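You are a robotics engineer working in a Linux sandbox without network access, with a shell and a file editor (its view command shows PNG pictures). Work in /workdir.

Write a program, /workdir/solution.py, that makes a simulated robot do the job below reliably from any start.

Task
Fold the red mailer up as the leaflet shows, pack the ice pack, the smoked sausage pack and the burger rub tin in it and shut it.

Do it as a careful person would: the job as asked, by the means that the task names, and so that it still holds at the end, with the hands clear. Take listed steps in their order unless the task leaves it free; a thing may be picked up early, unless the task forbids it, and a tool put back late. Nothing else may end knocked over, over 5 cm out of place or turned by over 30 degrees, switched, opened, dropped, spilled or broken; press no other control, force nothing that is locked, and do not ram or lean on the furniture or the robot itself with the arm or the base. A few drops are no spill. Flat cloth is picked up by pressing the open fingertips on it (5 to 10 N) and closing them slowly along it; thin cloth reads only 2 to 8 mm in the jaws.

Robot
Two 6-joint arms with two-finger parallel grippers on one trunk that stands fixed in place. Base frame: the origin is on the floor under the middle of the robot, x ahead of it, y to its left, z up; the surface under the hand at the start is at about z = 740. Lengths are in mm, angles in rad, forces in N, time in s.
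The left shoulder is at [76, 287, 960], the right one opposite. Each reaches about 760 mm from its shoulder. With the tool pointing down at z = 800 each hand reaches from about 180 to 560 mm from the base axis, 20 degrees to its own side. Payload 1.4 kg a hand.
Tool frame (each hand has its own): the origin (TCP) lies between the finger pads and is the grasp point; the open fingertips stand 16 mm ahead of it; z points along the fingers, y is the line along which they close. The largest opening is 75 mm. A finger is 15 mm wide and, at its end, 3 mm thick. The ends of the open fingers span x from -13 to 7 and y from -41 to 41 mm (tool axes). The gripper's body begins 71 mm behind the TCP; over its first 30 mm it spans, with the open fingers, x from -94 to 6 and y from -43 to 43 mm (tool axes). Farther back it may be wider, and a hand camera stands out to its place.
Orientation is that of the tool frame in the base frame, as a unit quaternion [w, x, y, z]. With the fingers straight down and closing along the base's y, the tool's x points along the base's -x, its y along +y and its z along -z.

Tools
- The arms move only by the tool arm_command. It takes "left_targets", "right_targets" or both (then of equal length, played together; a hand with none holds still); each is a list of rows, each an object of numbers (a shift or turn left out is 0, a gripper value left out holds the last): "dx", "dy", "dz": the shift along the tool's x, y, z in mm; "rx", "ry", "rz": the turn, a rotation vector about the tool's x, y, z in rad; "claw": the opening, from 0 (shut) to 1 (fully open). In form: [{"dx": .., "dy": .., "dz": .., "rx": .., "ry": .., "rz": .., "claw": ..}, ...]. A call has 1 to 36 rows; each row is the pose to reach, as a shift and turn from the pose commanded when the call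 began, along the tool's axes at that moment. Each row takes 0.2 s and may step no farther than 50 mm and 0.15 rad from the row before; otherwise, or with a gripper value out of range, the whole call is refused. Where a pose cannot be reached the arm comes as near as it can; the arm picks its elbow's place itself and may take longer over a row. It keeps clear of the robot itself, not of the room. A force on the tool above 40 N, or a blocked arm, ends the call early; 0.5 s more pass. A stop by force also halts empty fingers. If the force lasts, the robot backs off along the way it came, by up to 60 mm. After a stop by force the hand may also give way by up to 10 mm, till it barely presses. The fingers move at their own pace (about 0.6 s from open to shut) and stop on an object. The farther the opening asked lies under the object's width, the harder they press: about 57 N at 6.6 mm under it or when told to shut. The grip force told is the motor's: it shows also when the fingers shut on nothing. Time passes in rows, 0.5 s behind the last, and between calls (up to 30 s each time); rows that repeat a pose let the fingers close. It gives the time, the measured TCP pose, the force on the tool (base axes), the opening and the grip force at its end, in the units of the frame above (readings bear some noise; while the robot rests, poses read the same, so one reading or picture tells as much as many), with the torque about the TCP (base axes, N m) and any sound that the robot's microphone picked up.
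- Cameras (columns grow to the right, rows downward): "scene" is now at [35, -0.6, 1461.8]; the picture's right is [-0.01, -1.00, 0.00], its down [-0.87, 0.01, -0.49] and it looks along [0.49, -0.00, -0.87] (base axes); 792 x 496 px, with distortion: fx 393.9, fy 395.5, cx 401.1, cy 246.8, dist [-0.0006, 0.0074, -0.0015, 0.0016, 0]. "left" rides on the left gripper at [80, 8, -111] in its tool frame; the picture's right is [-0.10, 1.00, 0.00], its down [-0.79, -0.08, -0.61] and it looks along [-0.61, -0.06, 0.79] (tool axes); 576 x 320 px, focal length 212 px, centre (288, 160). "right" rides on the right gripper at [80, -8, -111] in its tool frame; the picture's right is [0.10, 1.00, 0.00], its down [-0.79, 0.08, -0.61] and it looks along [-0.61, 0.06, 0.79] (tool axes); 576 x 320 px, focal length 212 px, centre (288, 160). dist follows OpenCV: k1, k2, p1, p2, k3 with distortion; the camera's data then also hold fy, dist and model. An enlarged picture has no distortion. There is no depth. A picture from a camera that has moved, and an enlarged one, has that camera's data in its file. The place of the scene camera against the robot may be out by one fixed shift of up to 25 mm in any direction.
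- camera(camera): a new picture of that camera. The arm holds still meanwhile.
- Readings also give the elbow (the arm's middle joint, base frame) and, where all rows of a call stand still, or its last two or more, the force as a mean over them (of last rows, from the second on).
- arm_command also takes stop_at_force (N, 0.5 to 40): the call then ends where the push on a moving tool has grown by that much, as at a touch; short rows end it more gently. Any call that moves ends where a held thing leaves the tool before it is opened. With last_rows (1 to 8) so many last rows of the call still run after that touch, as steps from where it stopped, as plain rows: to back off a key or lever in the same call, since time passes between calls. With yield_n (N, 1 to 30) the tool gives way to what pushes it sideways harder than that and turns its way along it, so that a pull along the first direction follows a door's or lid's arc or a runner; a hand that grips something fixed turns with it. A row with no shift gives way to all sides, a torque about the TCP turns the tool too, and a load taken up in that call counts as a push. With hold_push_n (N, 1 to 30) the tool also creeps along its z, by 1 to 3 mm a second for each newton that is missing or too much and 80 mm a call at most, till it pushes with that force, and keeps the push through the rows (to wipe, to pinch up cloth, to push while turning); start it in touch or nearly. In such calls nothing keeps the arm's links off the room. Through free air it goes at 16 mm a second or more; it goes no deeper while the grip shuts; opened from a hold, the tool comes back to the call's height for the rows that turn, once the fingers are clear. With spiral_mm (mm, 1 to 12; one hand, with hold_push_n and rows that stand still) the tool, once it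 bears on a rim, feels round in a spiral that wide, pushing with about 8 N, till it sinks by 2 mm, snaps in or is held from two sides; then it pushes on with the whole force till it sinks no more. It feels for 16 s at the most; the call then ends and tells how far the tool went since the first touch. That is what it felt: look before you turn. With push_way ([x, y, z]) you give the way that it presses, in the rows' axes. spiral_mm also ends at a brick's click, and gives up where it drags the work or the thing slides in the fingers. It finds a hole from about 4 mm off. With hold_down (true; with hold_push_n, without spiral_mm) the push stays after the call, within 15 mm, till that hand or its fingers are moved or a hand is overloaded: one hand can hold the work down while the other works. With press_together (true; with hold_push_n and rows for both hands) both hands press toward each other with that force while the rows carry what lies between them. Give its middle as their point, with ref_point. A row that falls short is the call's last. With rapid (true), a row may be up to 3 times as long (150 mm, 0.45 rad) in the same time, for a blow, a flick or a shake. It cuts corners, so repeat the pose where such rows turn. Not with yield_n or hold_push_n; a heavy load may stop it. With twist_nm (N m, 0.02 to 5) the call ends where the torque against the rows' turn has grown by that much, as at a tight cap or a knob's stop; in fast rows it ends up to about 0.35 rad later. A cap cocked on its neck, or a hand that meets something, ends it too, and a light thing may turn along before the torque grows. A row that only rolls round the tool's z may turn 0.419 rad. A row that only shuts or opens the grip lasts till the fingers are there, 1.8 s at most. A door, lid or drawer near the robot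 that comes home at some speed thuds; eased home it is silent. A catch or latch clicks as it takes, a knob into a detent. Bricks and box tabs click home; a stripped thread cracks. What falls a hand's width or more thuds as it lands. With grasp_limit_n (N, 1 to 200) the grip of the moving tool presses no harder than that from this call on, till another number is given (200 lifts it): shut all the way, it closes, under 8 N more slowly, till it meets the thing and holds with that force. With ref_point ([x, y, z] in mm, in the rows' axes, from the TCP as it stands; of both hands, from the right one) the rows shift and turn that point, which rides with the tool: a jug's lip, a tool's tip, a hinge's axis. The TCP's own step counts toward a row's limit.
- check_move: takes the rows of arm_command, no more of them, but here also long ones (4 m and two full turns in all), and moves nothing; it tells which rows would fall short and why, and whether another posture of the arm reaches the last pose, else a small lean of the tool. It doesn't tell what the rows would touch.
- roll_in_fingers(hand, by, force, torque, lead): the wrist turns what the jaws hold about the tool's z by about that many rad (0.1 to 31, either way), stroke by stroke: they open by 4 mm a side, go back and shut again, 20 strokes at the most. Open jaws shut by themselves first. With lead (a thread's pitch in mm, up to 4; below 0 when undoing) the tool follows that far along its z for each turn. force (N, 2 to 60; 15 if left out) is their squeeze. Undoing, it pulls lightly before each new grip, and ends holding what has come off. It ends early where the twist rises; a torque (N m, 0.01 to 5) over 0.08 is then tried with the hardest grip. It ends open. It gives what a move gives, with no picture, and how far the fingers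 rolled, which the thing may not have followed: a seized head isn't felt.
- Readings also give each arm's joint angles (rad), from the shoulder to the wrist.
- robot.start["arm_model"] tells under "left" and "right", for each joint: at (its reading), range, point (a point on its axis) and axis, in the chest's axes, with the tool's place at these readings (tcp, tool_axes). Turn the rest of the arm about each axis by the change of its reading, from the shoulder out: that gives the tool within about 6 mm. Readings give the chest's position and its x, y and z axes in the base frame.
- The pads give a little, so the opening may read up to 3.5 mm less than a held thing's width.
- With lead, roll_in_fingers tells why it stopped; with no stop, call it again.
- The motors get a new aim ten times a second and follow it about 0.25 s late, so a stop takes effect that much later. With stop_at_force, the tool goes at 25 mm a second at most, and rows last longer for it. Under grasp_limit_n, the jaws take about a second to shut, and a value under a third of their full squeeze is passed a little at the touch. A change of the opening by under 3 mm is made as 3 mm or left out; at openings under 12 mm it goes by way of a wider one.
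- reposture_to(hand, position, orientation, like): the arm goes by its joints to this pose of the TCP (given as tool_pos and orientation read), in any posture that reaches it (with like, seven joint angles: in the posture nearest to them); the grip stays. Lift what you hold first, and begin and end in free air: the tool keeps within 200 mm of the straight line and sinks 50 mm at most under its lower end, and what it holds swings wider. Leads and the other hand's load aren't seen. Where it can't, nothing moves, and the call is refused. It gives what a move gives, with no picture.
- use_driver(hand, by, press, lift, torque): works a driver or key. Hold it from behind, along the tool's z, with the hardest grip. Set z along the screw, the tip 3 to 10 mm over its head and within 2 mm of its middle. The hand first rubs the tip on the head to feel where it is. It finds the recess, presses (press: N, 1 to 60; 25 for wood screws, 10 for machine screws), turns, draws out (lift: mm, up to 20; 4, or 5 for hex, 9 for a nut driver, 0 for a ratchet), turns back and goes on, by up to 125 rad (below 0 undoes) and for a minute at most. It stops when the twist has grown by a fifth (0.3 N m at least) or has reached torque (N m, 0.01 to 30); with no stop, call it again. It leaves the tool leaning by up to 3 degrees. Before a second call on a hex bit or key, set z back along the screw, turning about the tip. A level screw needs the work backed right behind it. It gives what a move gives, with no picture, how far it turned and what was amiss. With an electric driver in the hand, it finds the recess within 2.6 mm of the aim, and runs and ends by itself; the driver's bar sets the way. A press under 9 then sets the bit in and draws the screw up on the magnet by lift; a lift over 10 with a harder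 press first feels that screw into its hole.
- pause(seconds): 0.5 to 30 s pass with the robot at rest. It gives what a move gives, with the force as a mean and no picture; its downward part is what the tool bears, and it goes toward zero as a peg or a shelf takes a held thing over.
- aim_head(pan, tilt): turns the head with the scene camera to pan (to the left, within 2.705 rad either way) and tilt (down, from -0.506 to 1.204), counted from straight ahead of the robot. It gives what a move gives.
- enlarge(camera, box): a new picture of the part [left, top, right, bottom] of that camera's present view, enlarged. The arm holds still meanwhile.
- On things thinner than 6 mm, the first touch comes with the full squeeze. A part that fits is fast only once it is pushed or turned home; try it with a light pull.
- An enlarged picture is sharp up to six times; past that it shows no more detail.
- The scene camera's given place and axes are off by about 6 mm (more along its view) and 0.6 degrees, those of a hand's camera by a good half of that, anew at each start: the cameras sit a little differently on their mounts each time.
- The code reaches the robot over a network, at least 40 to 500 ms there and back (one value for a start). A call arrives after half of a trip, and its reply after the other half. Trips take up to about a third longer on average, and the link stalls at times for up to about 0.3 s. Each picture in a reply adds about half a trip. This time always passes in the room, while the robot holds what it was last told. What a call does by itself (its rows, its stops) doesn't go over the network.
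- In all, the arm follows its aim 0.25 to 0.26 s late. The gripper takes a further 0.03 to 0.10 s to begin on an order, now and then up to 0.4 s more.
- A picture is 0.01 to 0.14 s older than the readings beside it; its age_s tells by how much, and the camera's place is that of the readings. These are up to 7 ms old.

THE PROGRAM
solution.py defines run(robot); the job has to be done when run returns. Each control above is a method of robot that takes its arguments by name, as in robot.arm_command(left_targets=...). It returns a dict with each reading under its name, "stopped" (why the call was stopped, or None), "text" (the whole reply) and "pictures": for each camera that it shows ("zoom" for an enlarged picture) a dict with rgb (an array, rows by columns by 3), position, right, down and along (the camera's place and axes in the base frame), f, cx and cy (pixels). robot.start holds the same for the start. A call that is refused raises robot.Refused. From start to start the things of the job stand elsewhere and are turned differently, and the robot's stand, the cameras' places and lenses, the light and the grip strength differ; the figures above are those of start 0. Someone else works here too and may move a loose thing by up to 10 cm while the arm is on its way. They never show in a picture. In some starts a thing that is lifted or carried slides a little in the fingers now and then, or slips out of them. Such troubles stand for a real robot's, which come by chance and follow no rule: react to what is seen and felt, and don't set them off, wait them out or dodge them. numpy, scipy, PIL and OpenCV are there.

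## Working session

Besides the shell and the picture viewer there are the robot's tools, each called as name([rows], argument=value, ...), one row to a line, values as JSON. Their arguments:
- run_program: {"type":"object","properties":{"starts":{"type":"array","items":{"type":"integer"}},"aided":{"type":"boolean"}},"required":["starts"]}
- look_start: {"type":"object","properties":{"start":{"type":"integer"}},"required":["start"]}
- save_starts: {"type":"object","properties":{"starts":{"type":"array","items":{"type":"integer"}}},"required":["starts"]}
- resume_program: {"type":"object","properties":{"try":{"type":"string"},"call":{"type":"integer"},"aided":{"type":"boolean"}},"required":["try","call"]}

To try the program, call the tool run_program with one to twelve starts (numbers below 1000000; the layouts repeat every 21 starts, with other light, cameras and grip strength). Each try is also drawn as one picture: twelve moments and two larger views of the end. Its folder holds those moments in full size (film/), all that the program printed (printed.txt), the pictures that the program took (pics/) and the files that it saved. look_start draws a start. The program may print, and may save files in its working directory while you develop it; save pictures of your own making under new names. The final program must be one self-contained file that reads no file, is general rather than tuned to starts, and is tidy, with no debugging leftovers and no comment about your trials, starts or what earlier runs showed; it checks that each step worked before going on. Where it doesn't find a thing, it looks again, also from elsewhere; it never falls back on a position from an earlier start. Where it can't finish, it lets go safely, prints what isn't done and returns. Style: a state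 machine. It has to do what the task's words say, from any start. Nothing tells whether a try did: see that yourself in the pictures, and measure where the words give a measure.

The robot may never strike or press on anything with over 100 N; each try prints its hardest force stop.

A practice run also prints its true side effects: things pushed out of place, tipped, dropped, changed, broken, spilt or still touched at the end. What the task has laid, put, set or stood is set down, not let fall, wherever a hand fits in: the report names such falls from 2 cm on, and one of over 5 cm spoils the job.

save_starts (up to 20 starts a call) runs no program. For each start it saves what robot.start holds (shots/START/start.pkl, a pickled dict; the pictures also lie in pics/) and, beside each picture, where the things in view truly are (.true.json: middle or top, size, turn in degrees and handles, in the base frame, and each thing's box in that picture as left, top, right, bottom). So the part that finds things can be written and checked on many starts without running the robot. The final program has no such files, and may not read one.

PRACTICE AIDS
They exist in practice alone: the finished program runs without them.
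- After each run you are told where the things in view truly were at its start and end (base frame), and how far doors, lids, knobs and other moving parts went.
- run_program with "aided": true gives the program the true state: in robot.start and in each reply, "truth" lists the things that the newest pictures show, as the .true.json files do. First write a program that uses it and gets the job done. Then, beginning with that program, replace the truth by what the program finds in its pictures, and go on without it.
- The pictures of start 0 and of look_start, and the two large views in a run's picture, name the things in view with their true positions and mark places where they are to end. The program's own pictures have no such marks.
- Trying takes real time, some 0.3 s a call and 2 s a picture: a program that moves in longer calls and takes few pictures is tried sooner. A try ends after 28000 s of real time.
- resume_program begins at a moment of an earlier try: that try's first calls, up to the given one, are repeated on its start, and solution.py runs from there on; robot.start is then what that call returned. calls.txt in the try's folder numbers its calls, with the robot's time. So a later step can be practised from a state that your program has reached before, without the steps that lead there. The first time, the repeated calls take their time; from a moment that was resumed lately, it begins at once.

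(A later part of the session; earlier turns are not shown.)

```bash
cd /workdir; cat src/c_wfit.py src/c_xitems.py src/d_body.py
```

```text
# ---------------------------------------------------------------- the mailer in a picture

CREASES = list(PANELS)[1:]
BOUNDS = np.array([[p.outline[:, :2].min(0), p.outline[:, :2].max(0)] for p in PANELS.values()])


def rim_samples():
    """Points round every panel: the panel's number, the point, the way out of the panel, and whether it is a cut edge."""
    outlines, rows = [p.outline[:, :2].astype("f4") for p in PANELS.values()], []
    for k, panel in enumerate(PANELS.values()):
        hand = np.sign(cv2.contourArea(outlines[k], True))
        for a, b in zip(panel.outline, np.roll(panel.outline, -1, 0)):
            length = np.linalg.norm(b - a)
            for t in np.linspace(2.5, length - 2.5, int(length / 6)):
                point, out = a + unit(b - a) * t, hand * np.cross(unit(b - a), UP)
                beyond = tuple(map(float, (point + 0.8 * out)[:2]))
                if not (abs(point[1]) > 248 and 18 < abs(point[0]) < 53):
                    rows.append((k, point, out, all(cv2.pointPolygonTest(o, beyond, False) < 0 for o in outlines)))
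    return map(np.array, zip(*rows))


RIM_PANEL, RIM_POINTS, RIM_OUT, RIM_CUT = rim_samples()


class Shape:
    """The mailer in one state: its x, y and yaw, then the angles of its creases."""

    def __init__(self, state):
        frames = {"floor": Pose([*state[:2], TABLE], rz(state[2]))}
        for name, angle in zip(CREASES, state[3:]):
            frames[name] = frames[PANELS[name].parent] * PANELS[name].turned(angle)
        self.outlines = [frames[name](panel.outline) for name, panel in PANELS.items()]
        self.R, self.p = np.array([f.R for f in frames.values()]), np.array([f.p for f in frames.values()])
        R = self.R[RIM_PANEL]
        self.points = np.einsum("nij,nj->ni", R, RIM_POINTS) + self.p[RIM_PANEL]
        self.outs, self.faces = np.einsum("nij,nj->ni", R, RIM_OUT), R[:, :, 2]

    def mask(self, view, shrink=1):
        mask = np.zeros([n // shrink for n in view.rgb.shape[:2]], "u1")
        for outline in self.outlines:
            corners = np.clip((view.project(outline) + 0.5) / shrink - 0.5, -4000, 4000)
            cv2.fillPoly(mask, [np.round(corners * 16).astype("i4")], 1, shift=4)
        return mask

    def cut_faces(self, eye):
        """Which of the rim's points lie on a cut face that is turned to the eye, with no panel in between."""
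        rays = eye - self.points
        facing = RIM_CUT & ((rays * self.outs).sum(1) > 0.3 * np.linalg.norm(rays, axis=1))
        starts = (self.points[facing] - self.p[:, None]) @ self.R - UP * CARD / 2
        ways = unit_rows(rays[facing]) @ self.R
        reach = -starts[..., 2] / (ways[..., 2] + 1e-9)
        hits = (starts + ways * reach[..., None])[..., :2]
        facing[facing] = ~((reach > 1.5) & (hits > BOUNDS[:, :1]).all(2) & (hits < BOUNDS[:, 1:]).all(2)).any(0)
        return facing


def chroma(rgb):
    rgb = rgb.astype("f4")
    return (rgb[..., [0, 2]] - rgb[..., 1:2]) / (rgb.sum(-1, keepdims=True) + 10)


def is_table(rgb, colour, tolerance=0.04):
    return (np.linalg.norm(chroma(rgb) - chroma(colour), axis=-1) < tolerance) & (rgb.sum(-1) > 0.35 * colour.sum())


class MailerFit:
    """Fits the mailer's state to a picture, by its outline on the table and by its tan cut edges."""

    def __init__(self, view, table_colour):
        self.view = view
        smooth = cv2.GaussianBlur(view.rgb.astype("f4"), (0, 0), 1.0)
        self.card, self.table = redness(smooth) > 0.2, is_table(smooth, table_colour)
        self.vote = cv2.resize(self.card.astype("f4") - self.table, None, fx=0.5, fy=0.5, interpolation=cv2.INTER_AREA)
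        self.vote = self.vote[:len(smooth) // 2, :smooth.shape[1] // 2]
        self.red = cv2.GaussianBlur(view.rgb[..., 0].astype("f4") - view.rgb[..., 1], (0, 0), 0.6)
        ratio = smooth[..., 1] / (smooth[..., 0] + 5)
        inside = cv2.morphologyEx(self.card.astype("u1"), cv2.MORPH_CLOSE, np.ones((9, 9), "u1"))
        self.tan = np.clip(cv2.morphologyEx(ratio, cv2.MORPH_TOPHAT, np.ones((9, 9), "u1")), 0, 0.4) * inside
        self.tan_near = np.minimum(cv2.GaussianBlur(self.tan, (0, 0), 3) / 0.12, 1)

    def score(self, state):
        shape = Shape(state)
        cuts = self.view.project(shape.points[shape.cut_faces(self.view.pose.p)])
        return 4 * (shape.mask(self.view, 2) * self.vote).sum() + 50 * np.nansum(sample(self.tan_near, cuts))

    def agreement(self, state):
        """The share of card among the card and table that are seen where this state has the mailer."""
        votes = self.vote[Shape(state).mask(self.view, 2) > 0]
        return (votes > 0.5).sum() / ((np.abs(votes) > 0.5).sum() + 1)

    def scan(self, state, guess, spread, k, values):
        trials = [np.where(np.arange(len(state)) == k, value, state) for value in values]
        return max(trials, key=lambda s: self.score(s) - 40 * ((s[k] - guess[k]) / spread[k]) ** 2)

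    def search(self, state):
        """The best pose within a hand's length of this state's."""
        for steps in ((20, 20, 10), (7, 7, 3)):
            count = 6 if steps[0] > 10 else 2
            shifts = product(range(-count, count + 1), range(-count, count + 1), range(-3, 4))
            trials = [np.r_[state[:3] + vec(*shift) * steps, state[3:]] for shift in shifts]
            state = max(trials, key=lambda trial: (Shape(trial).mask(self.view, 2) * self.vote).sum())
        return state

    def edges(self, state, reach):
        """The rim's points that are seen, where they are seen, and the picture's direction across each."""
        shape, view = Shape(state), self.view
        pixels = view.project(shape.points)
        along = view.project(shape.points + np.cross(shape.faces, shape.outs)) - pixels
        across = unit_rows(along[:, ::-1] * [1, -1])
        across *= np.sign(((view.project(shape.points + shape.outs) - pixels) * across).sum(1))[:, None]
        half = np.abs(((view.project(shape.points + shape.faces * CARD / 2) - pixels) * across).sum(1))
        mask = shape.mask(view).astype("f4")
        covered = np.array([sample(mask, pixels + across * d) > 0.2 for d in (-7, 5, 8)])
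        cut = shape.cut_faces(view.pose.p)
        steps = np.arange(-reach - 5, reach + 5.01, 0.5)
        line, rows = pixels[:, None] + across[:, None] * steps[:, None], np.arange(len(pixels))
        card, table, red = (np.nan_to_num(sample(image.astype("f4"), line)) for image in (self.card, self.table, self.red))
        tan = np.nan_to_num(sum(sample(self.tan, line + along[:, None] * t) for t in (-3, -1.5, 0, 1.5, 3)) / 5)
        outline = ~covered[1] & ~covered[2]
        profile = np.where(outline[:, None], -np.gradient(red, axis=1) / 40, tan)
        inner, outer = np.roll(card, 10, 1), np.roll(np.where(outline[:, None], table, card), -10, 1)
        k = 10 + (profile * (inner > 0.5) * (outer > 0.5) * (1 - 0.3 * (steps / steps[-1]) ** 2))[:, 10:-10].argmax(1)
        good = ((outline | cut & covered.all(0)) & (np.linalg.norm(along, axis=1) > 0.3)
                & (profile[rows, k] > 0.08) & (inner[rows, k] > 0.5) & (outer[rows, k] > 0.5))
        window = k[:, None] + np.arange(-5, 6)
        weights = np.maximum(profile[rows[:, None], window], 0) ** 2 + 1e-9
        offset = (weights * steps[window]).sum(1) / weights.sum(1) - np.where(outline & ~cut, half, 0)
        return good, (pixels + across * offset[:, None])[good], across[good]

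    def refine(self, state, guess, spread, reaches):
        for reach in reaches:
            good, found, across = self.edges(state, reach)

            def misses(x):
                return ((self.view.project(Shape(x).points[good]) - found) * across).sum(1)

            J = slopes(misses, state, np.full(len(state), 0.05))
            for _ in range(3):
                miss = misses(state)
                weight = 0.4 / (1 + (miss / max(0.8, reach / 3)) ** 2)
                A = J.T @ (J * weight[:, None]) + np.diag(spread ** -2.0)
                state = state - np.linalg.solve(A, J.T @ (weight * miss) + (state - guess) / spread ** 2)
        return state, np.sqrt(np.diag(np.linalg.inv(A)))

    def fit(self, guess, spread):
        """The best state near the guess, and how unsure each of its numbers still is."""
        loose = [k for k in range(3, len(guess)) if spread[k] > 4]
        state = guess
        for round_ in range(2):
            for k in (0, 1, 2):
                state = self.scan(state, guess, spread, k, state[k] + np.arange(-3, 4) * spread[k] / (2 + 3 * round_))
            for k in loose:
                values = guess[k] + np.arange(-2.5 * spread[k], 2.5 * spread[k], 3)
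                state = self.scan(state, guess, spread, k, values[(values > -10) & (values < 175)])
        return self.refine(state, guess, spread, (8, 5, 3, 2))


# ---------------------------------------------------------------- the things to pack

def rectangle(length, width):
    return np.array([(a * length / 2, b * width / 2, 0) for a, b in ((1, 1), (-1, 1), (-1, -1), (1, -1))])


def filled(shape, corners):
    corners = np.round(np.clip(corners, -4000, 4000) * 16).astype("i4")
    return cv2.fillPoly(np.zeros(shape, "u1"), [corners], 1, shift=4).astype("f4")


class Item:
    """A thing to pack: its size, its colour, and the pose of the middle of its underside, with x along it."""

    height = 18.0

    def __init__(self, name, length, width, tint, level, band=0.0):
        self.name, self.length, self.width, self.band = name, length, width, band
        self.tint, self.level = vec(*tint), level
        self.pose = None

    def outline(self, pose=None, margin=0.0):
        return (pose or self.pose)(rectangle(self.length + 2 * margin, self.width + 2 * margin))

    def coloured(self, rgb, table_colour):
        """Where a picture has this thing's colour, be it paled by its white print."""
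        tints, way = chroma(rgb) - chroma(table_colour), self.tint - chroma(table_colour)
        share = tints @ way / (way @ way)
        aside = np.linalg.norm(tints - share[..., None] * way, axis=-1)
        return (share > 0.42) & (share < 1.4) & (aside < 0.08) & (rgb.sum(-1) > 50)

    def match(self, view, table_colour, middle, reach, cell, yaws):
        half = int(96 / cell)
        xs, ys = (np.arange(m - r - half * cell, m + r + half * cell + 1, cell) for m, r in zip(middle, reach))
        top = view.top_view(xs, ys, middle[2] + self.level)
        own = self.coloured(top, table_colour).astype("f4")
        bare = (is_table(top, table_colour, 0.06) | (redness(top) > 0.25)) * (1 - own)
        best = (None, -np.inf)
        for yaw in yaws:
            def patch(length, width):
                return filled((2 * half + 1,) * 2, (rectangle(length, width) @ rz(yaw).T)[:, 1::-1] / cell + half)

            whole, band = patch(self.length, self.width), patch(self.band, self.width) * (self.band > 0)
            ring = patch(self.length + 30, self.width + 30) - patch(self.length + 8, self.width + 8)
            body, band, ring, whole = (m / (m.sum() + 1) for m in (whole * (1 - band), band, ring, whole))
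            match = (cv2.matchTemplate(own, body - ring - 0.5 * band, cv2.TM_CCORR)
                     + cv2.matchTemplate(bare, 0.4 * (ring - whole), cv2.TM_CCORR))
            i, j = np.unravel_index(match.argmax(), match.shape)
            if match[i, j] > best[1]:
                best = (Pose([xs[i + half], ys[j + half], middle[2]], rz(yaw)), match[i, j])
        return best

    def search(self, view, table_colour, middle, reach, least):
        """The thing's pose, if it shows within reach (along x and y) of middle."""
        pose, _ = self.match(view, table_colour, middle, reach, 3.0, range(0, 180, 8))
        pose, self.score = self.match(view, table_colour, pose.p, (6, 6), 1.0, pose.yaw() + np.arange(-7.5, 8, 1.5))
        return pose if self.score > least else None


def make_items():
    return [Item("ice pack", 108, 55, (-0.18, 0.15), 10), Item("smoked sausage pack", 145, 45, (0.22, -0.03), 10, 48),
            Item("burger rub tin", 85, 54, (-0.25, -0.18), 16)]


# ---------------------------------------------------------------- moving and looking

class Goal:
    """A pose of the tool, its opening in mm, and the force with which its point `at` pushes there."""

    def __init__(self, pose, width=None, force=(0, 0, 0), at=(0, 0, 0)):
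        self.pose, self.width = pose, width
        self.wrench = np.r_[force, np.cross(pose.R @ at, force)].astype(float)


class Body:
    """The robot, moved by the tools' true poses."""

    def __init__(self, robot):
        self.robot = robot
        self.reading = robot.start
        self.arm = {h: Arm(h, robot.start) for h in HANDS}
        self.command = {h: self.read(h) for h in HANDS}
        self.posture = {h: self.joints(h) for h in HANDS}
        self.goal = {h: Goal(self.pose(h), self.width(h)) for h in HANDS}
        self.clicks = 0
        self.adrift = set()
        self.head_turn, self.head_shift = np.eye(3), np.zeros(3)

    def read(self, hand):
        return Pose(self.reading[hand + "_tool_pos"], quat_matrix(self.reading[hand + "_orientation"]))

    def joints(self, hand):
        return np.array(self.reading[hand + "_joint angles"])[JOINTS]

    def pose(self, hand):
        return self.arm[hand].true_pose(self.joints(hand), self.read(hand))

    def width(self, hand):
        return self.reading[hand + "_grip_width"]

    def recalibrate(self, hand):
        arm = self.arm[hand]
        arm.calibrate()
        self.goal[hand].pose = arm.true_pose(self.posture[hand], self.command[hand])

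    def move(self, step=30.0, rest=0, **paths):
        """Lead the hands through their goals (or poses), together, by at most step mm a row."""
        options = {k: paths.pop(k) for k in list(paths) if k not in HANDS}
        paths = {h: p if isinstance(p, list) else [p] for h, p in paths.items()}
        rows, now, q = {h: [] for h in paths}, dict(self.goal), dict(self.posture)
        for leg in range(max(map(len, paths.values()))):
            ends = {h: p[min(leg, len(p) - 1)] for h, p in paths.items()}
            ends = {h: copy(e) if isinstance(e, Goal) else Goal(e) for h, e in ends.items()}
            ways = {h: ends[h].pose.minus(now[h].pose) for h in paths}
            count = max(max(np.linalg.norm(w[:3]) / step, np.linalg.norm(w[3:]) / min(0.12, step / 100),
                            np.linalg.norm(ends[h].wrench[:3] - now[h].wrench[:3]) / 5) for h, w in ways.items())
            count = max(1, int(np.ceil(count)))
            for h, end in ends.items():
                if end.width is None:
                    end.width = now[h].width
                for t in np.arange(1, count + 1) / count:
                    between = Goal(now[h].pose.moved(ways[h] * t), now[h].width + (end.width - now[h].width) * t)
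                    between.wrench = now[h].wrench + (end.wrench - now[h].wrench) * t
                    aim, q[h] = self.arm[h].aim(between.pose, q[h], between.wrench)
                    rows[h].append((aim, q[h], between))
                now[h] = end
        rows = {h: r + r[-1:] * rest for h, r in self.refined(rows).items()}
        total = len(next(iter(rows.values())))
        return all(self.send({h: r[first:first + 36] for h, r in rows.items()}, options) for first in range(0, total, 36))

    def refined(self, rows):
        """The rows, with more of them wherever a step would be too long for the robot."""
        last, fine = dict(self.command), {h: [] for h in rows}
        for together in zip(*rows.values()):
            ways = {h: row[0].minus(last[h]) for h, row in zip(rows, together)}
            count = int(max(max(np.linalg.norm(w[:3]) / 48, np.linalg.norm(w[3:]) / 0.145) for w in ways.values())) + 1
            for h, (aim, q, goal) in zip(rows, together):
                fine[h] += [(last[h].moved(ways[h] * k / count), q, goal) for k in range(1, count + 1)]
                last[h] = aim
        return fine

    def row(self, hand, pose, width):
        local = self.command[hand].inv() * pose
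        row = dict(zip(("dx", "dy", "dz", "rx", "ry", "rz"), map(float, np.r_[local.p, logm(local.R)])))
        return dict(row, claw=float(np.clip(width / 75, 0, 1)))

    def reaches(self, hand, poses, spare=6):
        """Whether the open hand can go through these poses, with some degrees to spare in every joint."""
        arm, q, rows = self.arm[hand], MID_POSTURE, []
        try:
            for pose in poses:
                aim, q = arm.aim(pose, q, np.zeros(6))
                if min((q - arm.limits[:, 0]).min(), (arm.limits[:, 1] - q).min(), q[2] - 0.4) < np.radians(spare):
                    return False
                rows.append(self.row(hand, aim, 75))
        except OutOfReach:
            return False
        return "short" not in self.robot.check_move(**{hand + "_targets": rows})["text"]

    def send(self, rows, options):
        targets = {h + "_targets": [self.row(h, pose, goal.width) for pose, _, goal in poses] for h, poses in rows.items()}
        verdict = self.robot.check_move(**targets)["text"]
        if "short" in verdict:
            raise OutOfReach(verdict)
        self.reading = self.robot.arm_command(**targets, **options)
        short = self.reading["stopped"] or "out of reach" in self.reading["text"]
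        self.clicks += self.reading["text"].partition("heard")[2].split("\n")[0].count("click")
        for h, poses in rows.items():
            self.command[h], self.posture[h], self.goal[h] = poses[-1]
        if short:
            self.adrift = set(HANDS)
            held = {h: self.goal[h] for h in HANDS if h not in rows}
            for h in HANDS:
                self.command[h], self.posture[h] = self.read(h), self.joints(h)
                self.goal[h] = Goal(self.pose(h), self.goal[h].width)
            if held:
                self.move(10, **held, **{h: self.goal[h] for h in rows})
        return not short

    def resync(self, hand):
        """After a stop the robot's aim is known only roughly: set it anew. The hand has to be in free air."""
        if hand in self.adrift:
            pose = self.command[hand]
            self.reading = self.robot.reposture_to(
                hand=hand, position=pose.p.tolist(), orientation=np.roll(Rotation.from_matrix(pose.R).as_quat(), 1).tolist(),
                like=self.reading[hand + "_joint angles"])
            self.adrift.discard(hand)

    def settle(self, **goals):
        """Take out what the joints' friction leaves between the free hands and their goals."""
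        for _ in range(3):
            misses = {h: g.minus(self.pose(h)) for h, g in goals.items()}
            misses = {h: m for h, m in misses.items() if np.linalg.norm(m[:3]) > 1.5}
            if not misses:
                return
            self.move(**{h: self.goal[h].pose.shifted(np.clip(0.7 * m[:3], -6, 6)) for h, m in misses.items()})

    def scene(self, around=None):
        """A picture of the scene camera, enlarged on the given points if any."""
        if around is None:
            picture = self.robot.camera(camera="scene")["pictures"]["scene"]
        else:
            pixels = self.whole.project(np.asarray(around, float))
            size = np.array(self.whole.rgb.shape[1::-1])
            low, high = np.clip(pixels.min(0) - 8, 0, size - 40), np.clip(pixels.max(0) + 8, 40, size)
            picture = self.robot.enlarge(camera="scene", box=[int(v) for v in np.r_[low, high]])["pictures"]["zoom"]
        view = View.of(picture)
        view.pose = Pose(view.pose.p + self.head_shift, view.pose.R @ self.head_turn)
        if around is None:
            self.whole = view
        return view

    def hand_view(self, hand):
        """A picture of a hand's camera, at the camera's true pose."""
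        view = View.of(self.robot.camera(camera=hand)["pictures"][hand])
        mount = self.read(hand).inv() * view.pose
        view = view.at(self.pose(hand) * self.arm[hand].true_mount(mount))
        view.mount = mount
        return view
```

```bash
cd /workdir; cat src/e_hand.py src/f_sight.py src/h_run.py
```

```text
# ---------------------------------------------------------------- a hand at the mailer

TIP = vec(0, 0, 16)                 # between the fingertips, in the tool's frame
HEEL = vec(6, 0, 16)                # the fingertips' corner on the camera's side
PALM = vec(6, 0, -71)               # the palm's edge on the camera's side
ACROSS = rz(-90) @ DOWN             # fingers down, closing along U, camera outward


class Spot:
    """The tool's point `at` on a place of the mailer's frame, with the tool's axes, opening and push."""

    def __init__(self, place, R, at=TIP, width=None, force=(0, 0, 0), lever=None):
        self.place, self.R, self.at = vec(*place), R, vec(*at)
        self.width, self.force, self.lever = width, vec(*force), lever

    def but(self, by=(0, 0, 0), **changes):
        spot = copy(self)
        spot.__dict__.update(changes)
        spot.place = spot.place + by
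        return spot

    def free(self, by=(0, 0, 0), **changes):
        return self.but(by, force=np.zeros(3), **changes)

    def drawn_back(self, length, **changes):
        return self.free(-self.R[:, 2] * length, **changes)


class Flap:
    """A panel that turns about a crease, with the tool's axes that point at it when it stands upright."""

    def __init__(self, hinge, out, length, R):
        self.hinge, self.out, self.length, self.upright = vec(*hinge), out, length, R
        self.axis = np.cross(out, UP)
        self.inward = -np.sign(R[:, 1] @ out)

    def R(self, turn):
        return expm(self.axis * np.radians(turn)) @ self.upright

    def way(self, angle):
        return self.out * cosd(angle) + UP * sind(angle)

    def point(self, angle, r=None):
        return self.hinge + UP * CARD / 2 + self.way(angle) * (self.length if r is None else r)

    def inner_tip(self, width):
        return TIP + V * self.inward * width / 2

    def outer_pad(self, width, depth):
        return HEEL - V * self.inward * width / 2 + depth * self.upright[2]

    def gripped(self, angle, r, width=0, force=(0, 0, 0)):
        return Spot(self.point(angle, r), self.R(angle - 90), HEEL, width, force)


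class Hand:
    """One hand at work. Spots are given as for the left hand; the right hand mirrors them."""

    def __init__(self, body, mailer, name):
        self.body, self.mailer, self.name = body, mailer, name
        self.mirror = np.diag([1.0, SIDE[name], 1.0])
        self.parking = self.own(Pose([265, 505, 1000], rz(45) @ ry(-14) @ rz(-65) @ DOWN))

    def own(self, pose):
        return Pose(self.mirror @ pose.p, self.mirror @ pose.R @ self.mirror)

    def goal(self, spot):
        M, frame = self.mirror, self.mailer.pose
        R = M @ spot.R @ M
        return Goal(frame * Pose(M @ spot.place - R @ M @ spot.at, R), spot.width, frame.R @ M @ spot.force,
                    M @ (spot.at if spot.lever is None else spot.lever))

    def place(self, at=TIP):
        return self.mirror @ self.mailer.pose.inv()(self.body.pose(self.name)(self.mirror @ at))

    def part(self, panel):
        return self.name + " " + panel

    def angle(self, panel):
        return self.mailer.angles[self.part(panel)]

    def holds(self, width):
        """Whether the jaws stand as they do on a thing of that width."""
        return max(width - 7, 0.8) < self.width() < width + 3.5

    def width(self):
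        return self.body.width(self.name)

    def aimed(self):
        return self.body.goal[self.name].pose

    def move(self, *spots, step=20, rest=0, **options):
        goals = [self.goal(s) if isinstance(s, Spot) else s for s in spots]
        return self.body.move(step, rest, **{self.name: goals}, **options)

    def wait(self, rows):
        self.move(self.body.goal[self.name], rest=rows)

    def jaws(self, width, rest=2, **options):
        goal = copy(self.body.goal[self.name])
        goal.width = width
        self.move(goal, rest=rest, **options)

    def settle(self):
        self.body.settle(**{self.name: self.aimed()})

    def let_go(self, width, back, lean=0):
        """Take the push off, open, and draw back along the fingers."""
        pose = self.aimed()
        self.move(pose, step=12)
        self.jaws(width)
        self.move(Pose(pose.p - pose.R[:, 2] * back, ry(-lean) @ pose.R), step=25)

    def park(self, width=None):
        pose = self.aimed()
        high = pose.shifted(0, SIDE[self.name] * 50, max(0.0, TABLE + 130 - pose.p[2]))
        self.move(high, Goal(self.parking, width), step=45)
        self.body.resync(self.name)

    def sweep(self, path, legs, step=14, most=2.0, tries=3):
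        """Push a panel along path(angle); the soft arm's lag tells how much more or less force that takes."""
        gain, arm = 1.0, self.body.arm[self.name]
        for k, leg in enumerate(legs + [legs[-1][-1:]] * tries):
            spots = [path(angle) for angle in leg]
            self.move(*[s.but(force=s.force * gain) for s in spots], step=step)
            end = spots[-1]
            lag = (end.place - self.place(end.at)) @ unit(end.force)
            self.note("sweep %d lag %.1f f %.1f" % (leg[-1], lag, gain * np.linalg.norm(end.force)), end.at)
            if k >= len(legs) - 1 and lag < 1.5:
                break
            point = self.body.pose(self.name)(self.mirror @ end.at)
            levers = self.mailer.pose.R @ self.mirror @ unit(end.force) @ arm.jacobian(self.body.joints(self.name), point)[1][:3]
            give = (levers ** 2 / Arm.STIFFNESS).sum()
            gain = np.clip(gain + 0.8 * lag / give / np.linalg.norm(end.force), 0.4, most)
        return lag

    def stroke(self, flap, angle, top, press=20, squeeze=12):
        """Bend a flat flap up: one fingertip stands behind its crease, the other catches its edge and rolls up."""
        at, middle, start = flap.inner_tip(75), flap.inner_tip(8), flap.R(-2)
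        spot = Spot(flap.hinge + flap.out * min(-3, flap.length * cosd(angle) - 71) + UP * 2.3, start, at, 75)
        above = [spot.but(UP * 90)] if self.place(at)[2] > 70 else []
        self.move(*above, spot.but(UP * (9 + flap.length * sind(angle))), step=40)
        self.settle()
        self.move(spot, spot.but(force=-UP * 9, lever=middle), step=8)
        self.move(spot.but(at=flap.inner_tip(37 + flap.length * cosd(angle) / 2), width=30, force=-UP * 9, lever=middle),
                  step=6, rest=3, grasp_limit_n=7)
        at = flap.inner_tip(self.width())
        self.note("shut", at)
        spot = Spot(self.place(at), start, at, 30, -UP * press, middle)
        self.move(spot, step=6)
        self.move(spot.but(width=26, force=spot.force - flap.out * squeeze * 0.2), step=6, rest=2, grasp_limit_n=squeeze)
        spot = spot.but(width=26, force=spot.force - flap.out * squeeze * 0.4, lever=None)
        self.move(spot.but(R=flap.R(3)), spot.but(R=flap.R(top + 2)), step=10, rest=15)
        self.note("top", at)
        self.move(spot.but(R=flap.R(top + 2), width=75), spot.but(R=flap.R(top), width=75, force=-UP * 3), step=10, rest=2)
        spot = spot.free(at=flap.inner_tip(75), width=75)
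        self.move(spot.but(UP * 25, R=flap.R(top * 0.9)), spot.but(UP * 60 + flap.out * 5, R=flap.R(5)))

    def grab(self, flap, angle, turn):
        """Take a raised flap by its faces, righting it as the jaws shut. Gives the fingertips' distance from the crease."""
        R, depth = flap.R(turn), min(24, (flap.point(angle)[2] - 5) / cosd(turn))

        def jam(a):
            return 3 + depth / np.tan(np.radians(a - turn))

        wide = jam(angle) + 16
        spot = Spot(flap.point(angle), R, flap.outer_pad(wide, depth), wide)
        self.move(spot.but(flap.way(turn) * 5).drawn_back(depth + 20), step=30)
        self.settle()
        self.move(spot.but(flap.way(turn) * 5), spot, step=10)
        self.move(spot.but(at=flap.outer_pad(jam(angle), depth), width=0), step=10, rest=1, grasp_limit_n=15)
        self.note("jam")
        self.move(*[Spot(flap.point(a), R, flap.outer_pad(jam(a), depth), 0, -UP * 2)
                    for a in np.linspace(angle, 90 + turn, 7)[1:]], step=10, rest=2, grasp_limit_n=30)
        self.note("grab")
        return flap.length - depth


# ---------------------------------------------------------------- what the robot knows of the table

# Poses of the left hand from which its camera sees the blank: place, then pitch, roll and turn.
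SURVEY = ((370, 240, 820, 5, -45, -85), (320, 200, 870, -30, -15, -125), (340, 0, 870, -45, -50, -115),
          (430, 60, 840, -50, -45, -65), (330, 110, 890, -35, -15, -30), (290, 110, 840, -30, -35, 55),
          (370, 40, 830, -50, 20, 45), (440, 20, 840, 5, -10, 20), (310, 210, 870, 20, -45, 35),
          (380, 80, 900, -10, -10, -40), (460, 30, 900, -25, 20, -120))
GAZES = ((0.0, 1.08), (0.4, 1.0), (-0.4, 1.0))
MIDDLE = vec(450, 0, TABLE)


class Mailer:
    """What is known of the mailer: its frame and the angles of its creases."""

    def __init__(self):
        self.pose = None
        self.angles = dict.fromkeys(CREASES, 0.0)

    def state(self):
        return np.r_[self.pose.p[:2], self.pose.yaw(), [self.angles[name] for name in CREASES]]

    def off(self, pose):
        """How far (mm, degrees) the mailer lies from a pose."""
        return np.linalg.norm(self.pose.p - pose.p), abs(wrap(self.pose.yaw() - pose.yaw()))


class Sight:
    """Finds things with the cameras, and learns from the flat blank how the cameras and arms truly lie."""

    def __init__(self, body, mailer):
        self.body, self.mailer = body, mailer
        self.gaze = self.table_colour = None

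    def aim_head(self, gaze):
        self.body.robot.aim_head(pan=gaze[0], tilt=gaze[1])
        return self.body.scene()

    def find_blank(self):
        body = self.body
        body.head_turn, body.head_shift = np.eye(3), np.zeros(3)
        for self.gaze in GAZES:
            blank, match = search_blank(self.aim_head(self.gaze))
            view = body.scene(blank(EDGE_POINTS))
            camera, _, count = fit_blank(view, blank)
            if match > 0.5 and count > 120:
                break
        else:
            return False
        turn = np.degrees(logm(camera.R @ view.pose.R.T)[2])
        level = Pose(view.pose.p * (1 - UP), rz(-turn)) * Pose(-camera.p * (1 - UP), np.eye(3))
        self.mailer.pose, camera = level * blank, level * camera
        body.head_shift, body.head_turn = camera.p - view.pose.p, view.pose.R.T @ camera.R
        beside = view.at(camera).project(self.mailer.pose(EDGE_POINTS + 15 * EDGE_NORMALS))
        self.table_colour = np.nanmedian([sample(view.rgb[..., c].astype("f4"), beside) for c in range(3)], 1)
        body.scene()
        return True

    def calibrate(self, hand):
        """Look at the blank from many postures. Tells whether the sightings agree."""
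        body, name, arm, shots = self.body, hand.name, self.body.arm[hand.name], []

        def sight(view, q, read):
            expected = arm.true_pose(q, read) * arm.true_mount(view.mount)
            camera, spread, count = fit_blank(view.at(expected), self.mailer.pose)
            if count > 50:
                arm.sightings.append((q, read, view.mount, camera, spread))

        arm.sightings, arm.tip_sightings = [], []
        for x, y, z, pitch, roll, turn in SURVEY:
            try:
                hand.move(Goal(hand.own(Pose([x, y, z], ry(pitch) @ rx(roll) @ rz(turn) @ DOWN)), 75), step=45, rest=1)
            except OutOfReach:
                continue
            shots.append((body.hand_view(name), body.joints(name), body.read(name)))
            sight(*shots[-1])
            body.recalibrate(name)
        hand.move(hand.own(Pose([350, 250, 950], ry(-12) @ DOWN)), hand.parking, step=45)
        views = [shot[0] for shot in shots]
        tips = find_fingertips(views, views[0].mount) if views else None
        if tips is not None:
            arm.tip_sightings.append((views[0].at(None), views[0].mount, FINGERTIPS, tips))
        for _ in range(2):
            arm.sightings = []
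            for shot in shots:
                sight(*shot)
            body.recalibrate(name)
        misses = [np.linalg.norm(seen.p - (arm.true_pose(q, read) * arm.true_mount(mount)).p)
                  for q, read, mount, seen, _ in arm.sightings]
        hand.note("misses %s" % np.round(misses, 1))
        return sum(miss < 4 for miss in misses) >= 7

    def recentre(self):
        """Shift the common frame to where the arms reckon their hands to be."""
        body = self.body
        shift = (1 - UP) * np.mean([read.p - arm.true_pose(q, read).p
                                    for arm in body.arm.values() for q, read, *_ in arm.sightings], 0)
        self.mailer.pose, body.head_shift = self.mailer.pose.shifted(shift), body.head_shift + shift
        for name, arm in body.arm.items():
            arm.terms[22:25] += shift
            body.goal[name].pose = body.goal[name].pose.shifted(shift)
        body.scene()

    def look(self, expected=None, slack=1.0):
        """Measure the mailer anew. expected gives, for the creases that may have moved, a guess and its spread."""
        mailer = self.mailer
        guess, spread = mailer.state(), np.r_[vec(6, 6, 2) * slack, np.full(len(CREASES), 3.0)]
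        for name, (angle, unsure) in (expected or {}).items():
            k = 3 + CREASES.index(name)
            guess[k], spread[k] = angle, unsure
        around = np.vstack(Shape(guess).outlines + [mailer.pose(rectangle(300, 420))])
        fit = MailerFit(self.body.scene(np.vstack([around + 30 * way for way in (U, -U, V, -V)])), self.table_colour)
        state, _ = fit.fit(guess, spread)
        if fit.agreement(state) < 0.93:
            wide = MailerFit(self.body.scene(), self.table_colour)
            guess = wide.search(guess)
            fit = MailerFit(self.body.scene(np.vstack(Shape(guess).outlines)), self.table_colour)
            state, _ = fit.fit(guess, np.maximum(spread, np.r_[8, 8, 3, np.full(len(CREASES), 8)]))
        mailer.pose = Pose([*state[:2], TABLE], rz(state[2]))
        mailer.angles.update(zip(CREASES, state[3:]))
        self.last = (fit, guess, spread, state)

    def find(self, item):
        """Look for a thing all over the table, if need be with the head turned."""
        least = 0.85 if item.band else 0.65
        pose = item.search(self.body.scene(), self.table_colour, MIDDLE, (300, 680), least)
        if pose is None:
            for gaze in GAZES:
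                pose = pose or item.search(self.aim_head(gaze), self.table_colour, MIDDLE, (330, 760), least)
            self.aim_head(self.gaze)
        item.pose = pose
        return pose is not None

    def find_below(self, hand, item):
        """The pose of a thing that the hand has come over, from the hand's camera."""
        pose = item.search(self.body.hand_view(hand.name), self.table_colour, item.pose.p, (60, 60), 0.5)
        if pose is not None and pose.R[:, 0] @ item.pose.R[:, 0] < 0:
            pose = pose * Pose(np.zeros(3), rz(180))
        return pose

    def colours(self, points):
        """The colours that the last whole picture has at these points."""
        view = self.body.whole
        pixels = view.project(points)
        return np.nan_to_num(np.stack([sample(view.rgb[..., c].astype("f4"), pixels) for c in range(3)], -1))

    def bare(self, points):
        colours = self.colours(points)
        return is_table(colours, self.table_colour, 0.05) & (colours.sum(-1) < 1.3 * self.table_colour.sum())


# ---------------------------------------------------------------- the state machine

# Each state, in the order of the job: the state to go on from if it didn't work, and how often it may be tried.
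STATES = {
    "survey": (None, 3),
    "clear": (None, 2),
    "square": (None, 2),
    "lift_front": (None, 3),
    "grip_front": ("lift_front", 3),
    "crease_back": (None, 3),
    "stand_front": (None, 2),
    "front_ear right": (None, 3),
    "raise_back": (None, 3),
    "back_ear right": (None, 3),
    "lift_side right": (None, 4),
    "change_hands": (None, 1),
    "back_ear left": (None, 3),
    "front_ear left": (None, 3),
    "lift_side left": (None, 4),
    "clamp": (None, 1),
    "flatten_wing right": (None, 3),
    "raise_side right": (None, 2),
    "roll_side right": (None, 1),
    "lock_side right": (None, 1),
    "unclamp left": (None, 1),
    "raise_side left": (None, 2),
    "roll_side left": (None, 1),
    "lock_side left": (None, 1),
    "lock_both": (None, 1),
    "leave_sides": (None, 1),
    "pack ice": (None, 5),
    "pack sausage": (None, 5),
    "pack tin": (None, 5),
    "hold_front left": (None, 1),
    "fold_tuck": (None, 2),
    "turn_wing right": (None, 2),
    "press_wing right": (None, 2),
    "release left": (None, 1),
    "hold_front right": (None, 1),
    "turn_wing left": (None, 2),
    "press_wing left": (None, 2),
    "release right": (None, 1),
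    "lower_lid": (None, 1),
    "shut": (None, 1),
    "press_home": (None, 1),
}


def enter(job, state):
    subjects = dict(zip(HANDS + ("ice", "sausage", "tin"), job.hands + job.items))
    step, *words = state.split()
    return getattr(job, step)(*[subjects[word] for word in words])
```

```bash
cd /workdir; sed -n 1,340p src/g_job.py
```

```text
# ---------------------------------------------------------------- the job

# Where the mailer is worked on: the first of these that leaves the flat lid room, and later the last two.
FLAT_PLACES = [Pose([x, y, TABLE], rz(2)) for x, y in ((368, 0), (364, -25), (360, -50), (357, -80))]
WORK = Pose([376, 10, TABLE], rz(2))
SIDE_WORK = Pose([386, 0, TABLE], rz(0))
ELBOW_ROOM = vec((-160, 300, 0), (120, 300, 0), (270, 190, 0), (345, 110, 0),
                 (345, -110, 0), (270, -190, 0), (120, -300, 0), (-160, -300, 0))
PACKING_LEANS = (26, 16)
BACKED = Pose([0, 0, -62], np.eye(3))

FRONT_FLAT = Flap((-66.5, 50, 0), -U, 67.6, ACROSS)
FRONT = Flap((-66.5, 50, 0), -U, 67.6, rx(-15) @ ACROSS)
FRONT_SWING = Flap((-66.5, 55, 0), -U, 67.6, rx(-25) @ ACROSS)
FRONT_HOLD = Flap((-66.5, 80, 0), -U, 67.6, rx(-44) @ ACROSS)
FRONT_LOW = Flap((-66.5, 48, 0), -U, 67.6, rx(-54) @ ACROSS)
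INNER_FLAT = Flap((-12, 183.1, 0), V, 65.7, DOWN)
INNER = Flap((-12, 183.1, 0), V, 65.7, ry(-30) @ DOWN)
STRADDLE = ry(-42) @ DOWN
PRESSING = ry(-48) @ DOWN
WING_GRIP = rz(60) @ np.array([[0, 0, -1], [1, 0, 0], [0, -1, 0]], float)


def on_back(angle, s, v):
    """A point on the outside of the back wall and the lid, s from the floor."""
    return vec(66.5 + s * cosd(angle) + 1.4 * sind(angle), v, 1.4 + s * sind(angle) - 1.4 * cosd(angle))


def on_side(outer, inner, r, u):
    """A point of the inner wall, r from its crease, with the two walls at these slopes."""
    v, z = vec(108.2, 1.4) + sum(length * vec(cosd(a), sind(a))
                                 for length, a in ((68, outer), (6.9, (outer + inner) / 2), (r, inner)))
    return vec(u, v, z)


def side_normal(slope):
    return vec(0, -sind(slope), cosd(slope))


def overlap(a, b):
    a, b = (cv2.convexHull(np.array(points[:, :2], "f4")) for points in (a, b))
    return cv2.intersectConvexConvex(a, b)[0] > 1


class Job:
    """The states of the job. Each does one step and tells whether it worked."""

    def __init__(self, robot):
        self.body, self.mailer, self.items = Body(robot), Mailer(), make_items()
        self.sight = Sight(self.body, self.mailer)
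        self.left, self.right = self.hands = [Hand(self.body, self.mailer, name) for name in HANDS]
        self.flat_place = None

    def look(self, expected=None, slack=1.0):
        self.sight.look(expected, slack)
        return self.mailer.angles

    # ---- getting ready

    def survey(self):
        for hand in self.hands:
            hand.move(Goal(hand.parking, 75), step=45)
        if not self.sight.find_blank():
            return False
        blank = self.mailer.pose
        for hand in self.hands:
            agreed = self.sight.calibrate(hand)
            self.look()
            moved, self.mailer.pose = self.mailer.off(blank), blank
            if not agreed or max(moved) > 3:
                return False
        self.sight.recentre()
        return True

    def choose_flat_place(self):
        lid = (EDGE_POINTS + 8 * EDGE_NORMALS)[EDGE_POINTS[:, 0] > 60]

        def blocked(place):
            points = place(lid)
            free = self.sight.bare(points) | (redness(self.sight.colours(points)) > 0.1)
            for item in self.items:
                free |= (np.abs(item.pose.inv()(points)[:, :2]) < (item.length / 2 + 25, item.width / 2 + 25)).all(1)
            free |= np.linalg.norm(points[:, None] - self.mailer.pose(EDGE_POINTS), axis=2).min(1) < 8
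            return max((~free).sum(), 3)

        return min(FLAT_PLACES, key=blocked)

    def in_the_way(self, outline):
        way = self.flat_place.minus(self.mailer.pose)
        blanks = [self.mailer.pose.moved(way * t)(EDGE_POINTS + 15 * EDGE_NORMALS) for t in np.linspace(0, 1, 6)]
        return any(overlap(outline, area) for area in blanks + [self.flat_place(ELBOW_ROOM), WORK(ELBOW_ROOM)])

    def clear(self):
        """Set aside the things that lie where the blank or the hands will pass."""
        for _ in range(3):
            self.look()
            if not all([self.sight.find(item) for item in self.items]):
                return False
            self.flat_place = self.flat_place or self.choose_flat_place()
            in_the_way = [item for item in self.items if self.in_the_way(item.outline())]
            for item in in_the_way:
                self.set_aside(item, self.in_the_way)
            if not in_the_way:
                break
        return True

    def square(self):
        """Both hands press on the blank and slide it to its place."""
        for _ in range(6):
            self.look(slack=2)
            pose, way = self.mailer.pose, self.flat_place.minus(self.mailer.pose)
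            if -22 < way[0] < 6 and -45 < way[1] < 15 and abs(way[5]) < np.radians(6):
                return True
            way = (way + 6 * np.r_[U + V, 0, 0, 0]) * min(1.1, np.radians(45) / (abs(way[5]) + 1e-6))
            across = pose.moved(way / 2).R.T @ V

            def tips(share, height, force):
                goals = {}
                for hand in self.hands:
                    R = hand.own(Pose(UP, rx(-45) @ DOWN)).R
                    tip = pose.moved(way * share)(45 * U + SIDE[hand.name] * 110 * across) + UP * height
                    goals[hand.name] = Goal(Pose(tip - R @ TIP, R), 0, -UP * force)
                return goals

            def go(step, *stages):
                self.body.move(step, **{h: [tips(*stage)[h] for stage in stages] for h in HANDS}, grasp_limit_n=200)

            go(45, (0, 110, 0), (0, 25, 0))
            go(10, (0, 5, 0), (0, 5, 6))
            go(12, *[(share, 5, 6) for share in (0.25, 0.5, 0.75, 1)])
            go(12, (0.97, 5, 0), (0.97, 30, 0))
            for hand in self.hands:
                hand.park()
            self.mailer.pose = pose.moved(way * 0.85)
        return False

    # ---- taking things up and setting them down

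    def hand_for(self, item):
        return self.left if item.pose.p[1] > 0 else self.right

    def choose_grip(self, hand, pose, leans):
        """A thing's frame, turned so that the hand's camera is on its -x side, and the tool's pose in that frame."""
        if pose.R[:, 0] @ (pose.p - self.body.arm[hand.name].base) < 0:
            pose = pose * Pose(np.zeros(3), rz(180))
        for lean, turn in product(leans, (0, 180)):
            R, frame = ry(-lean) @ DOWN, pose * Pose(np.zeros(3), rz(turn))
            grip = Pose(vec(0, 0, 4 + 6 * sind(lean)) - R @ TIP, R)
            if self.can_hold(hand, frame * grip):
                return frame, grip
        return pose, None

    def can_hold(self, hand, tool):
        return self.body.reaches(hand.name, [tool.shifted(0, 0, 100), tool * BACKED, tool.shifted(0, 0, -5)])

    def pick(self, hand, item, grip):
        hand.move(Goal((item.pose * grip * BACKED).shifted(0, 0, 50), 75), step=45)
        for _ in range(3):
            hand.move(item.pose * grip * BACKED, step=30, rest=1)
            seen = self.sight.find_below(hand, item)
            hand.note("over %.2f %s" % (item.score, seen and item.pose.inv()(seen.p)[:2].round()))
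            if seen is None:
                return False
            moved, item.pose = np.linalg.norm(seen.p - item.pose.p), seen
            if moved < 15:
                break
        tool = item.pose * grip
        hand.move(tool.shifted(0, 0, 24), step=15)
        hand.settle()
        hand.move(tool.moved(hand.aimed().minus(tool.shifted(0, 0, 24)) * [1, 1, 0, 0, 0, 0]), step=10)
        hand.jaws(0, 6, grasp_limit_n=15)
        hand.note("picked")
        hand.move(tool.shifted(0, 0, 36), step=15)
        return hand.holds(item.width)

    def put(self, hand, item, tool):
        hand.settle()
        hand.move(tool, Goal(tool, force=-UP * 2), step=6, rest=1)
        hand.note("placed")
        hand.jaws(item.width + 9)

    def free_place(self, hand, item, grip, unfit):
        """A bare piece of the table where the hand can set a thing down and take it up again."""
        base, room = self.body.arm[hand.name].base * (1 - UP), rectangle(item.length + 40, item.width + 60)
        patch = np.vstack([room * (a, b, 0) for a in np.linspace(0.1, 1, 6) for b in np.linspace(0.1, 1, 5)])
        places = []
        for x, y, turn in product(range(300, 600, 20), range(340, 560, 20), (0, -35, 35)):
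            middle = vec(x, SIDE[hand.name] * y, TABLE)
            outward = np.degrees(np.arctan2(*(middle - base)[1::-1]))
            if abs(wrap(outward + turn - item.pose.yaw())) < 130:
                cost = np.hypot(x - 400, y - 380) + abs(turn) + 0.3 * np.linalg.norm(middle - item.pose.p)
                places.append((cost, Pose(middle, rz(outward + turn))))
        self.body.scene()
        for _, place in sorted(places, key=lambda p: p[0]):
            own = (np.abs(item.pose.inv()(place(patch))[:, :2]) < (item.length / 2 + 20, item.width / 2 + 20)).all(1)
            if ((self.sight.bare(place(patch)) | own).all() and not unfit(item.outline(place, 10))
                    and self.can_hold(hand, place * grip) and self.choose_grip(hand, place, PACKING_LEANS)[1]):
                return place
        return None

    def set_aside(self, item, unfit):
        hand = self.hand_for(item)
        item.pose, grip = self.choose_grip(hand, item.pose, PACKING_LEANS + (38, 48))
        place = grip and self.free_place(hand, item, grip, unfit)
        hand.note("aside %s %s" % (item.name[:3], place and (place.p[:2].round(), round(place.yaw()))))
        if place is None:
            return
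        if self.pick(hand, item, grip):
            hand.move((place * grip).shifted(0, 0, 36), step=20)
            if hand.holds(item.width):
                hand.move((place * grip).shifted(0, 0, 14), step=15)
                self.put(hand, item, place * grip)
        hand.jaws(75)
        hand.park()

    # ---- the front and the back wall

    def lift_front(self):
        for _ in range(4):
            self.left.stroke(FRONT_FLAT, self.mailer.angles["front"], 36)
            if self.look({"front": (20, 12)}, 1.5)["front"] > 20:
                return True
        return False

    def grip_front(self):
        hand = self.left
        r = hand.grab(FRONT, self.mailer.angles["front"], -15)
        if not hand.holds(CARD):
            hand.let_go(60, 60)
            self.look({"front": (25, 25)}, 2)
            return False
        hand.move(*[FRONT.gripped(a, r, force=-UP * 5) for a in (80, 90, 100, 116)], step=12, rest=20)
        hand.note("turned")
        hand.move(*[FRONT.gripped(a, r, force=-UP) for a in (100, 85, 72)], step=12, rest=1)
        self.mailer.angles["front"] = 72
        self.carry(hand, self.flat_place)
        return hand.holds(CARD)

    def carry(self, hand, place, within=4.0):
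        """The hand that holds the front wall slides the mailer to a place."""
        for k in range(3):
            self.look({"front": (self.mailer.angles["front"], 6)}, 2)
            shift, turn = self.mailer.off(place)
            if shift < within and turn < within / 2 or k == 2:
                break
            grip = self.mailer.pose.inv() * (hand.aimed() if k else self.body.pose(hand.name))
            hand.move((place * grip).shifted(0, 0, k == 0), step=15, rest=1)
            self.mailer.pose = place

    def regrip_front(self, flap, angle):
        hand = self.left
        hand.move(hand.aimed(), step=12)
        hand.jaws(24)
        hand.move(flap.gripped(angle, 42, 24), step=15)
        hand.jaws(0, 4, grasp_limit_n=200)
        hand.note("regrip")

    def crease_back(self):
        """The right hand pins the back wall, the left swings the floor up against it."""
        self.regrip_front(FRONT_SWING, 70)
        pin = Spot((108, 55, 2), rx(-32) @ ACROSS, HEEL, 0)
        self.right.move(pin.but(UP * 120), pin.but(UP * 12), step=40, grasp_limit_n=200)
        self.right.move(pin, pin.but(force=-UP * 28), step=8)

        def swung(floor, push):
            wall = 72 + 0.5 * floor
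            hinge = vec(66.5 - 133 * cosd(floor), 55, 1.4 + 133 * sind(floor))
            force = push * vec(sind(floor), 0, cosd(floor)) + push * floor / 50 * vec(cosd(floor), 0, -sind(floor))
            return Spot(hinge + 42 * FRONT_SWING.way(wall), FRONT_SWING.R(wall - 90), HEEL, 0, force)

        self.left.move(swung(0, 0), swung(15, 1.5), swung(30, 2), swung(45, 2.5), swung(60, 3), swung(72, 3), step=15, rest=15)
        self.left.note("swung")
        self.left.move(swung(55, 1), swung(38, 0), step=15)
        self.right.move(pin, pin.but((0, 10, 15)), step=10)
        self.right.move(pin.but((0, 130, 110)), step=40)
        self.left.move(*[swung(a, 0) for a in (25, 12, 0)], step=15)
        self.mailer.angles["front"] = 70
        return self.look({"back": (24, 10), "front": (70, 8)}, 2)["back"] > 16

    def stand_front(self):
        self.carry(self.left, WORK, 7)
        self.regrip_front(FRONT_HOLD, 66)
        self.left.move(FRONT_HOLD.gripped(90, 40, 0, -UP * 4), FRONT_HOLD.gripped(90, 40, 0, -UP * 16), step=12)
        self.left.note("down")
        return self.look({"front": (88, 8)})["front"] > 78 and self.left.holds(CARD)

    def fold_ear(self, hand, end):
        """Push an ear of the back wall (end 1) or of the front wall (end -1) far round, so that it stays in."""
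        wall, ear = (self.mailer.angles["back"] - 3, "back ear") if end > 0 else (90, "front ear")
        lean = ry(end * (90 - wall))

        def spot(angle, gap=0):
            way, normal = lean @ vec(-end * sind(angle), cosd(angle), 0), lean @ vec(-end * cosd(angle), -sind(angle), 0)
            place = vec(end * 66.5, 105, 0) + lean @ UP * 32 + 42 * way - (gap + (2 if end > 0 else 6)) * normal
            if end > 0:
                R = rz(max(0.38 * angle, 24 + 0.1 * angle)) @ rx(-54) @ DOWN
            else:
                R = rx(-12 - 0.16 * angle) @ rz(50 - 0.4 * angle) @ DOWN
            return Spot(place, R, HEEL if end > 0 else TIP, 0, (0.8 + angle / 110) * normal)

        start = spot(0, 14 + 10 * (end > 0)).free()
        hand.move(start.but((-28, 60, 45) if end > 0 else (0, 10, 70)), start, step=40, grasp_limit_n=200)
        hand.sweep(spot, [[10, 30, 50, 70, 90], [125, 159]], 15)
        hand.wait(12)
        hand.note("ear")
        clear = spot(78, 8).free()
        hand.move(spot(120).but(force=spot(120).force / 2), spot(98).free(), clear, clear.but((0, 60, 55)), step=25)
        return self.look({hand.part(ear): (80, 35), "back": (self.mailer.angles["back"], 5)})[hand.part(ear)] > 70

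    def front_ear(self, hand):
        return self.fold_ear(hand, -1)

    def back_ear(self, hand):
        return self.fold_ear(hand, 1)

    def raise_back(self):
        def behind(angle, force):
            s, v = np.interp(angle, (20, 60), (135, 105)), np.interp(angle, (25, 60), (108, 76))
            R = rz(np.interp(angle, (20, 45, 90), (12, 4, -5))) @ rx(-56) @ DOWN
            return Spot(on_back(angle, s, v), R, vec(6 * sind(angle), -3 * cosd(angle), 16), 0,
                        force * vec(-sind(angle), 0, cosd(angle)))

        hand, angle = self.right, self.mailer.angles["back"]
        start = behind(angle, 0).but(-UP * 25)
        hand.move(start.but((0, 95, 80)), start.but((0, 75, 0)), step=40)
        hand.move(start, step=20)
        hand.note("under")
        hand.sweep(lambda a: behind(a, 1.5 + a / 40), [[angle + 5, 45, 60], [75, 90], [100, 108]], 18, 1.6, 2)
        hand.wait(15)
        hand.note("swept")
        hand.move(behind(90, 2), behind(70, 0), behind(50, 0).but(V * 15), step=18)
        hand.move(behind(50, 0).but(V * 110), step=30)
        return self.look({"back": (56, 18), "right wing": (12, 12), "lid": (1, 4.5)}, 1.5)["back"] > 48

    def change_hands(self):
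        hold = FRONT_SWING.gripped(90, 42, 36)
        self.right.move(hold.drawn_back(90).but(V * 30), hold.drawn_back(45), step=35)
        self.right.move(hold, step=15)
```

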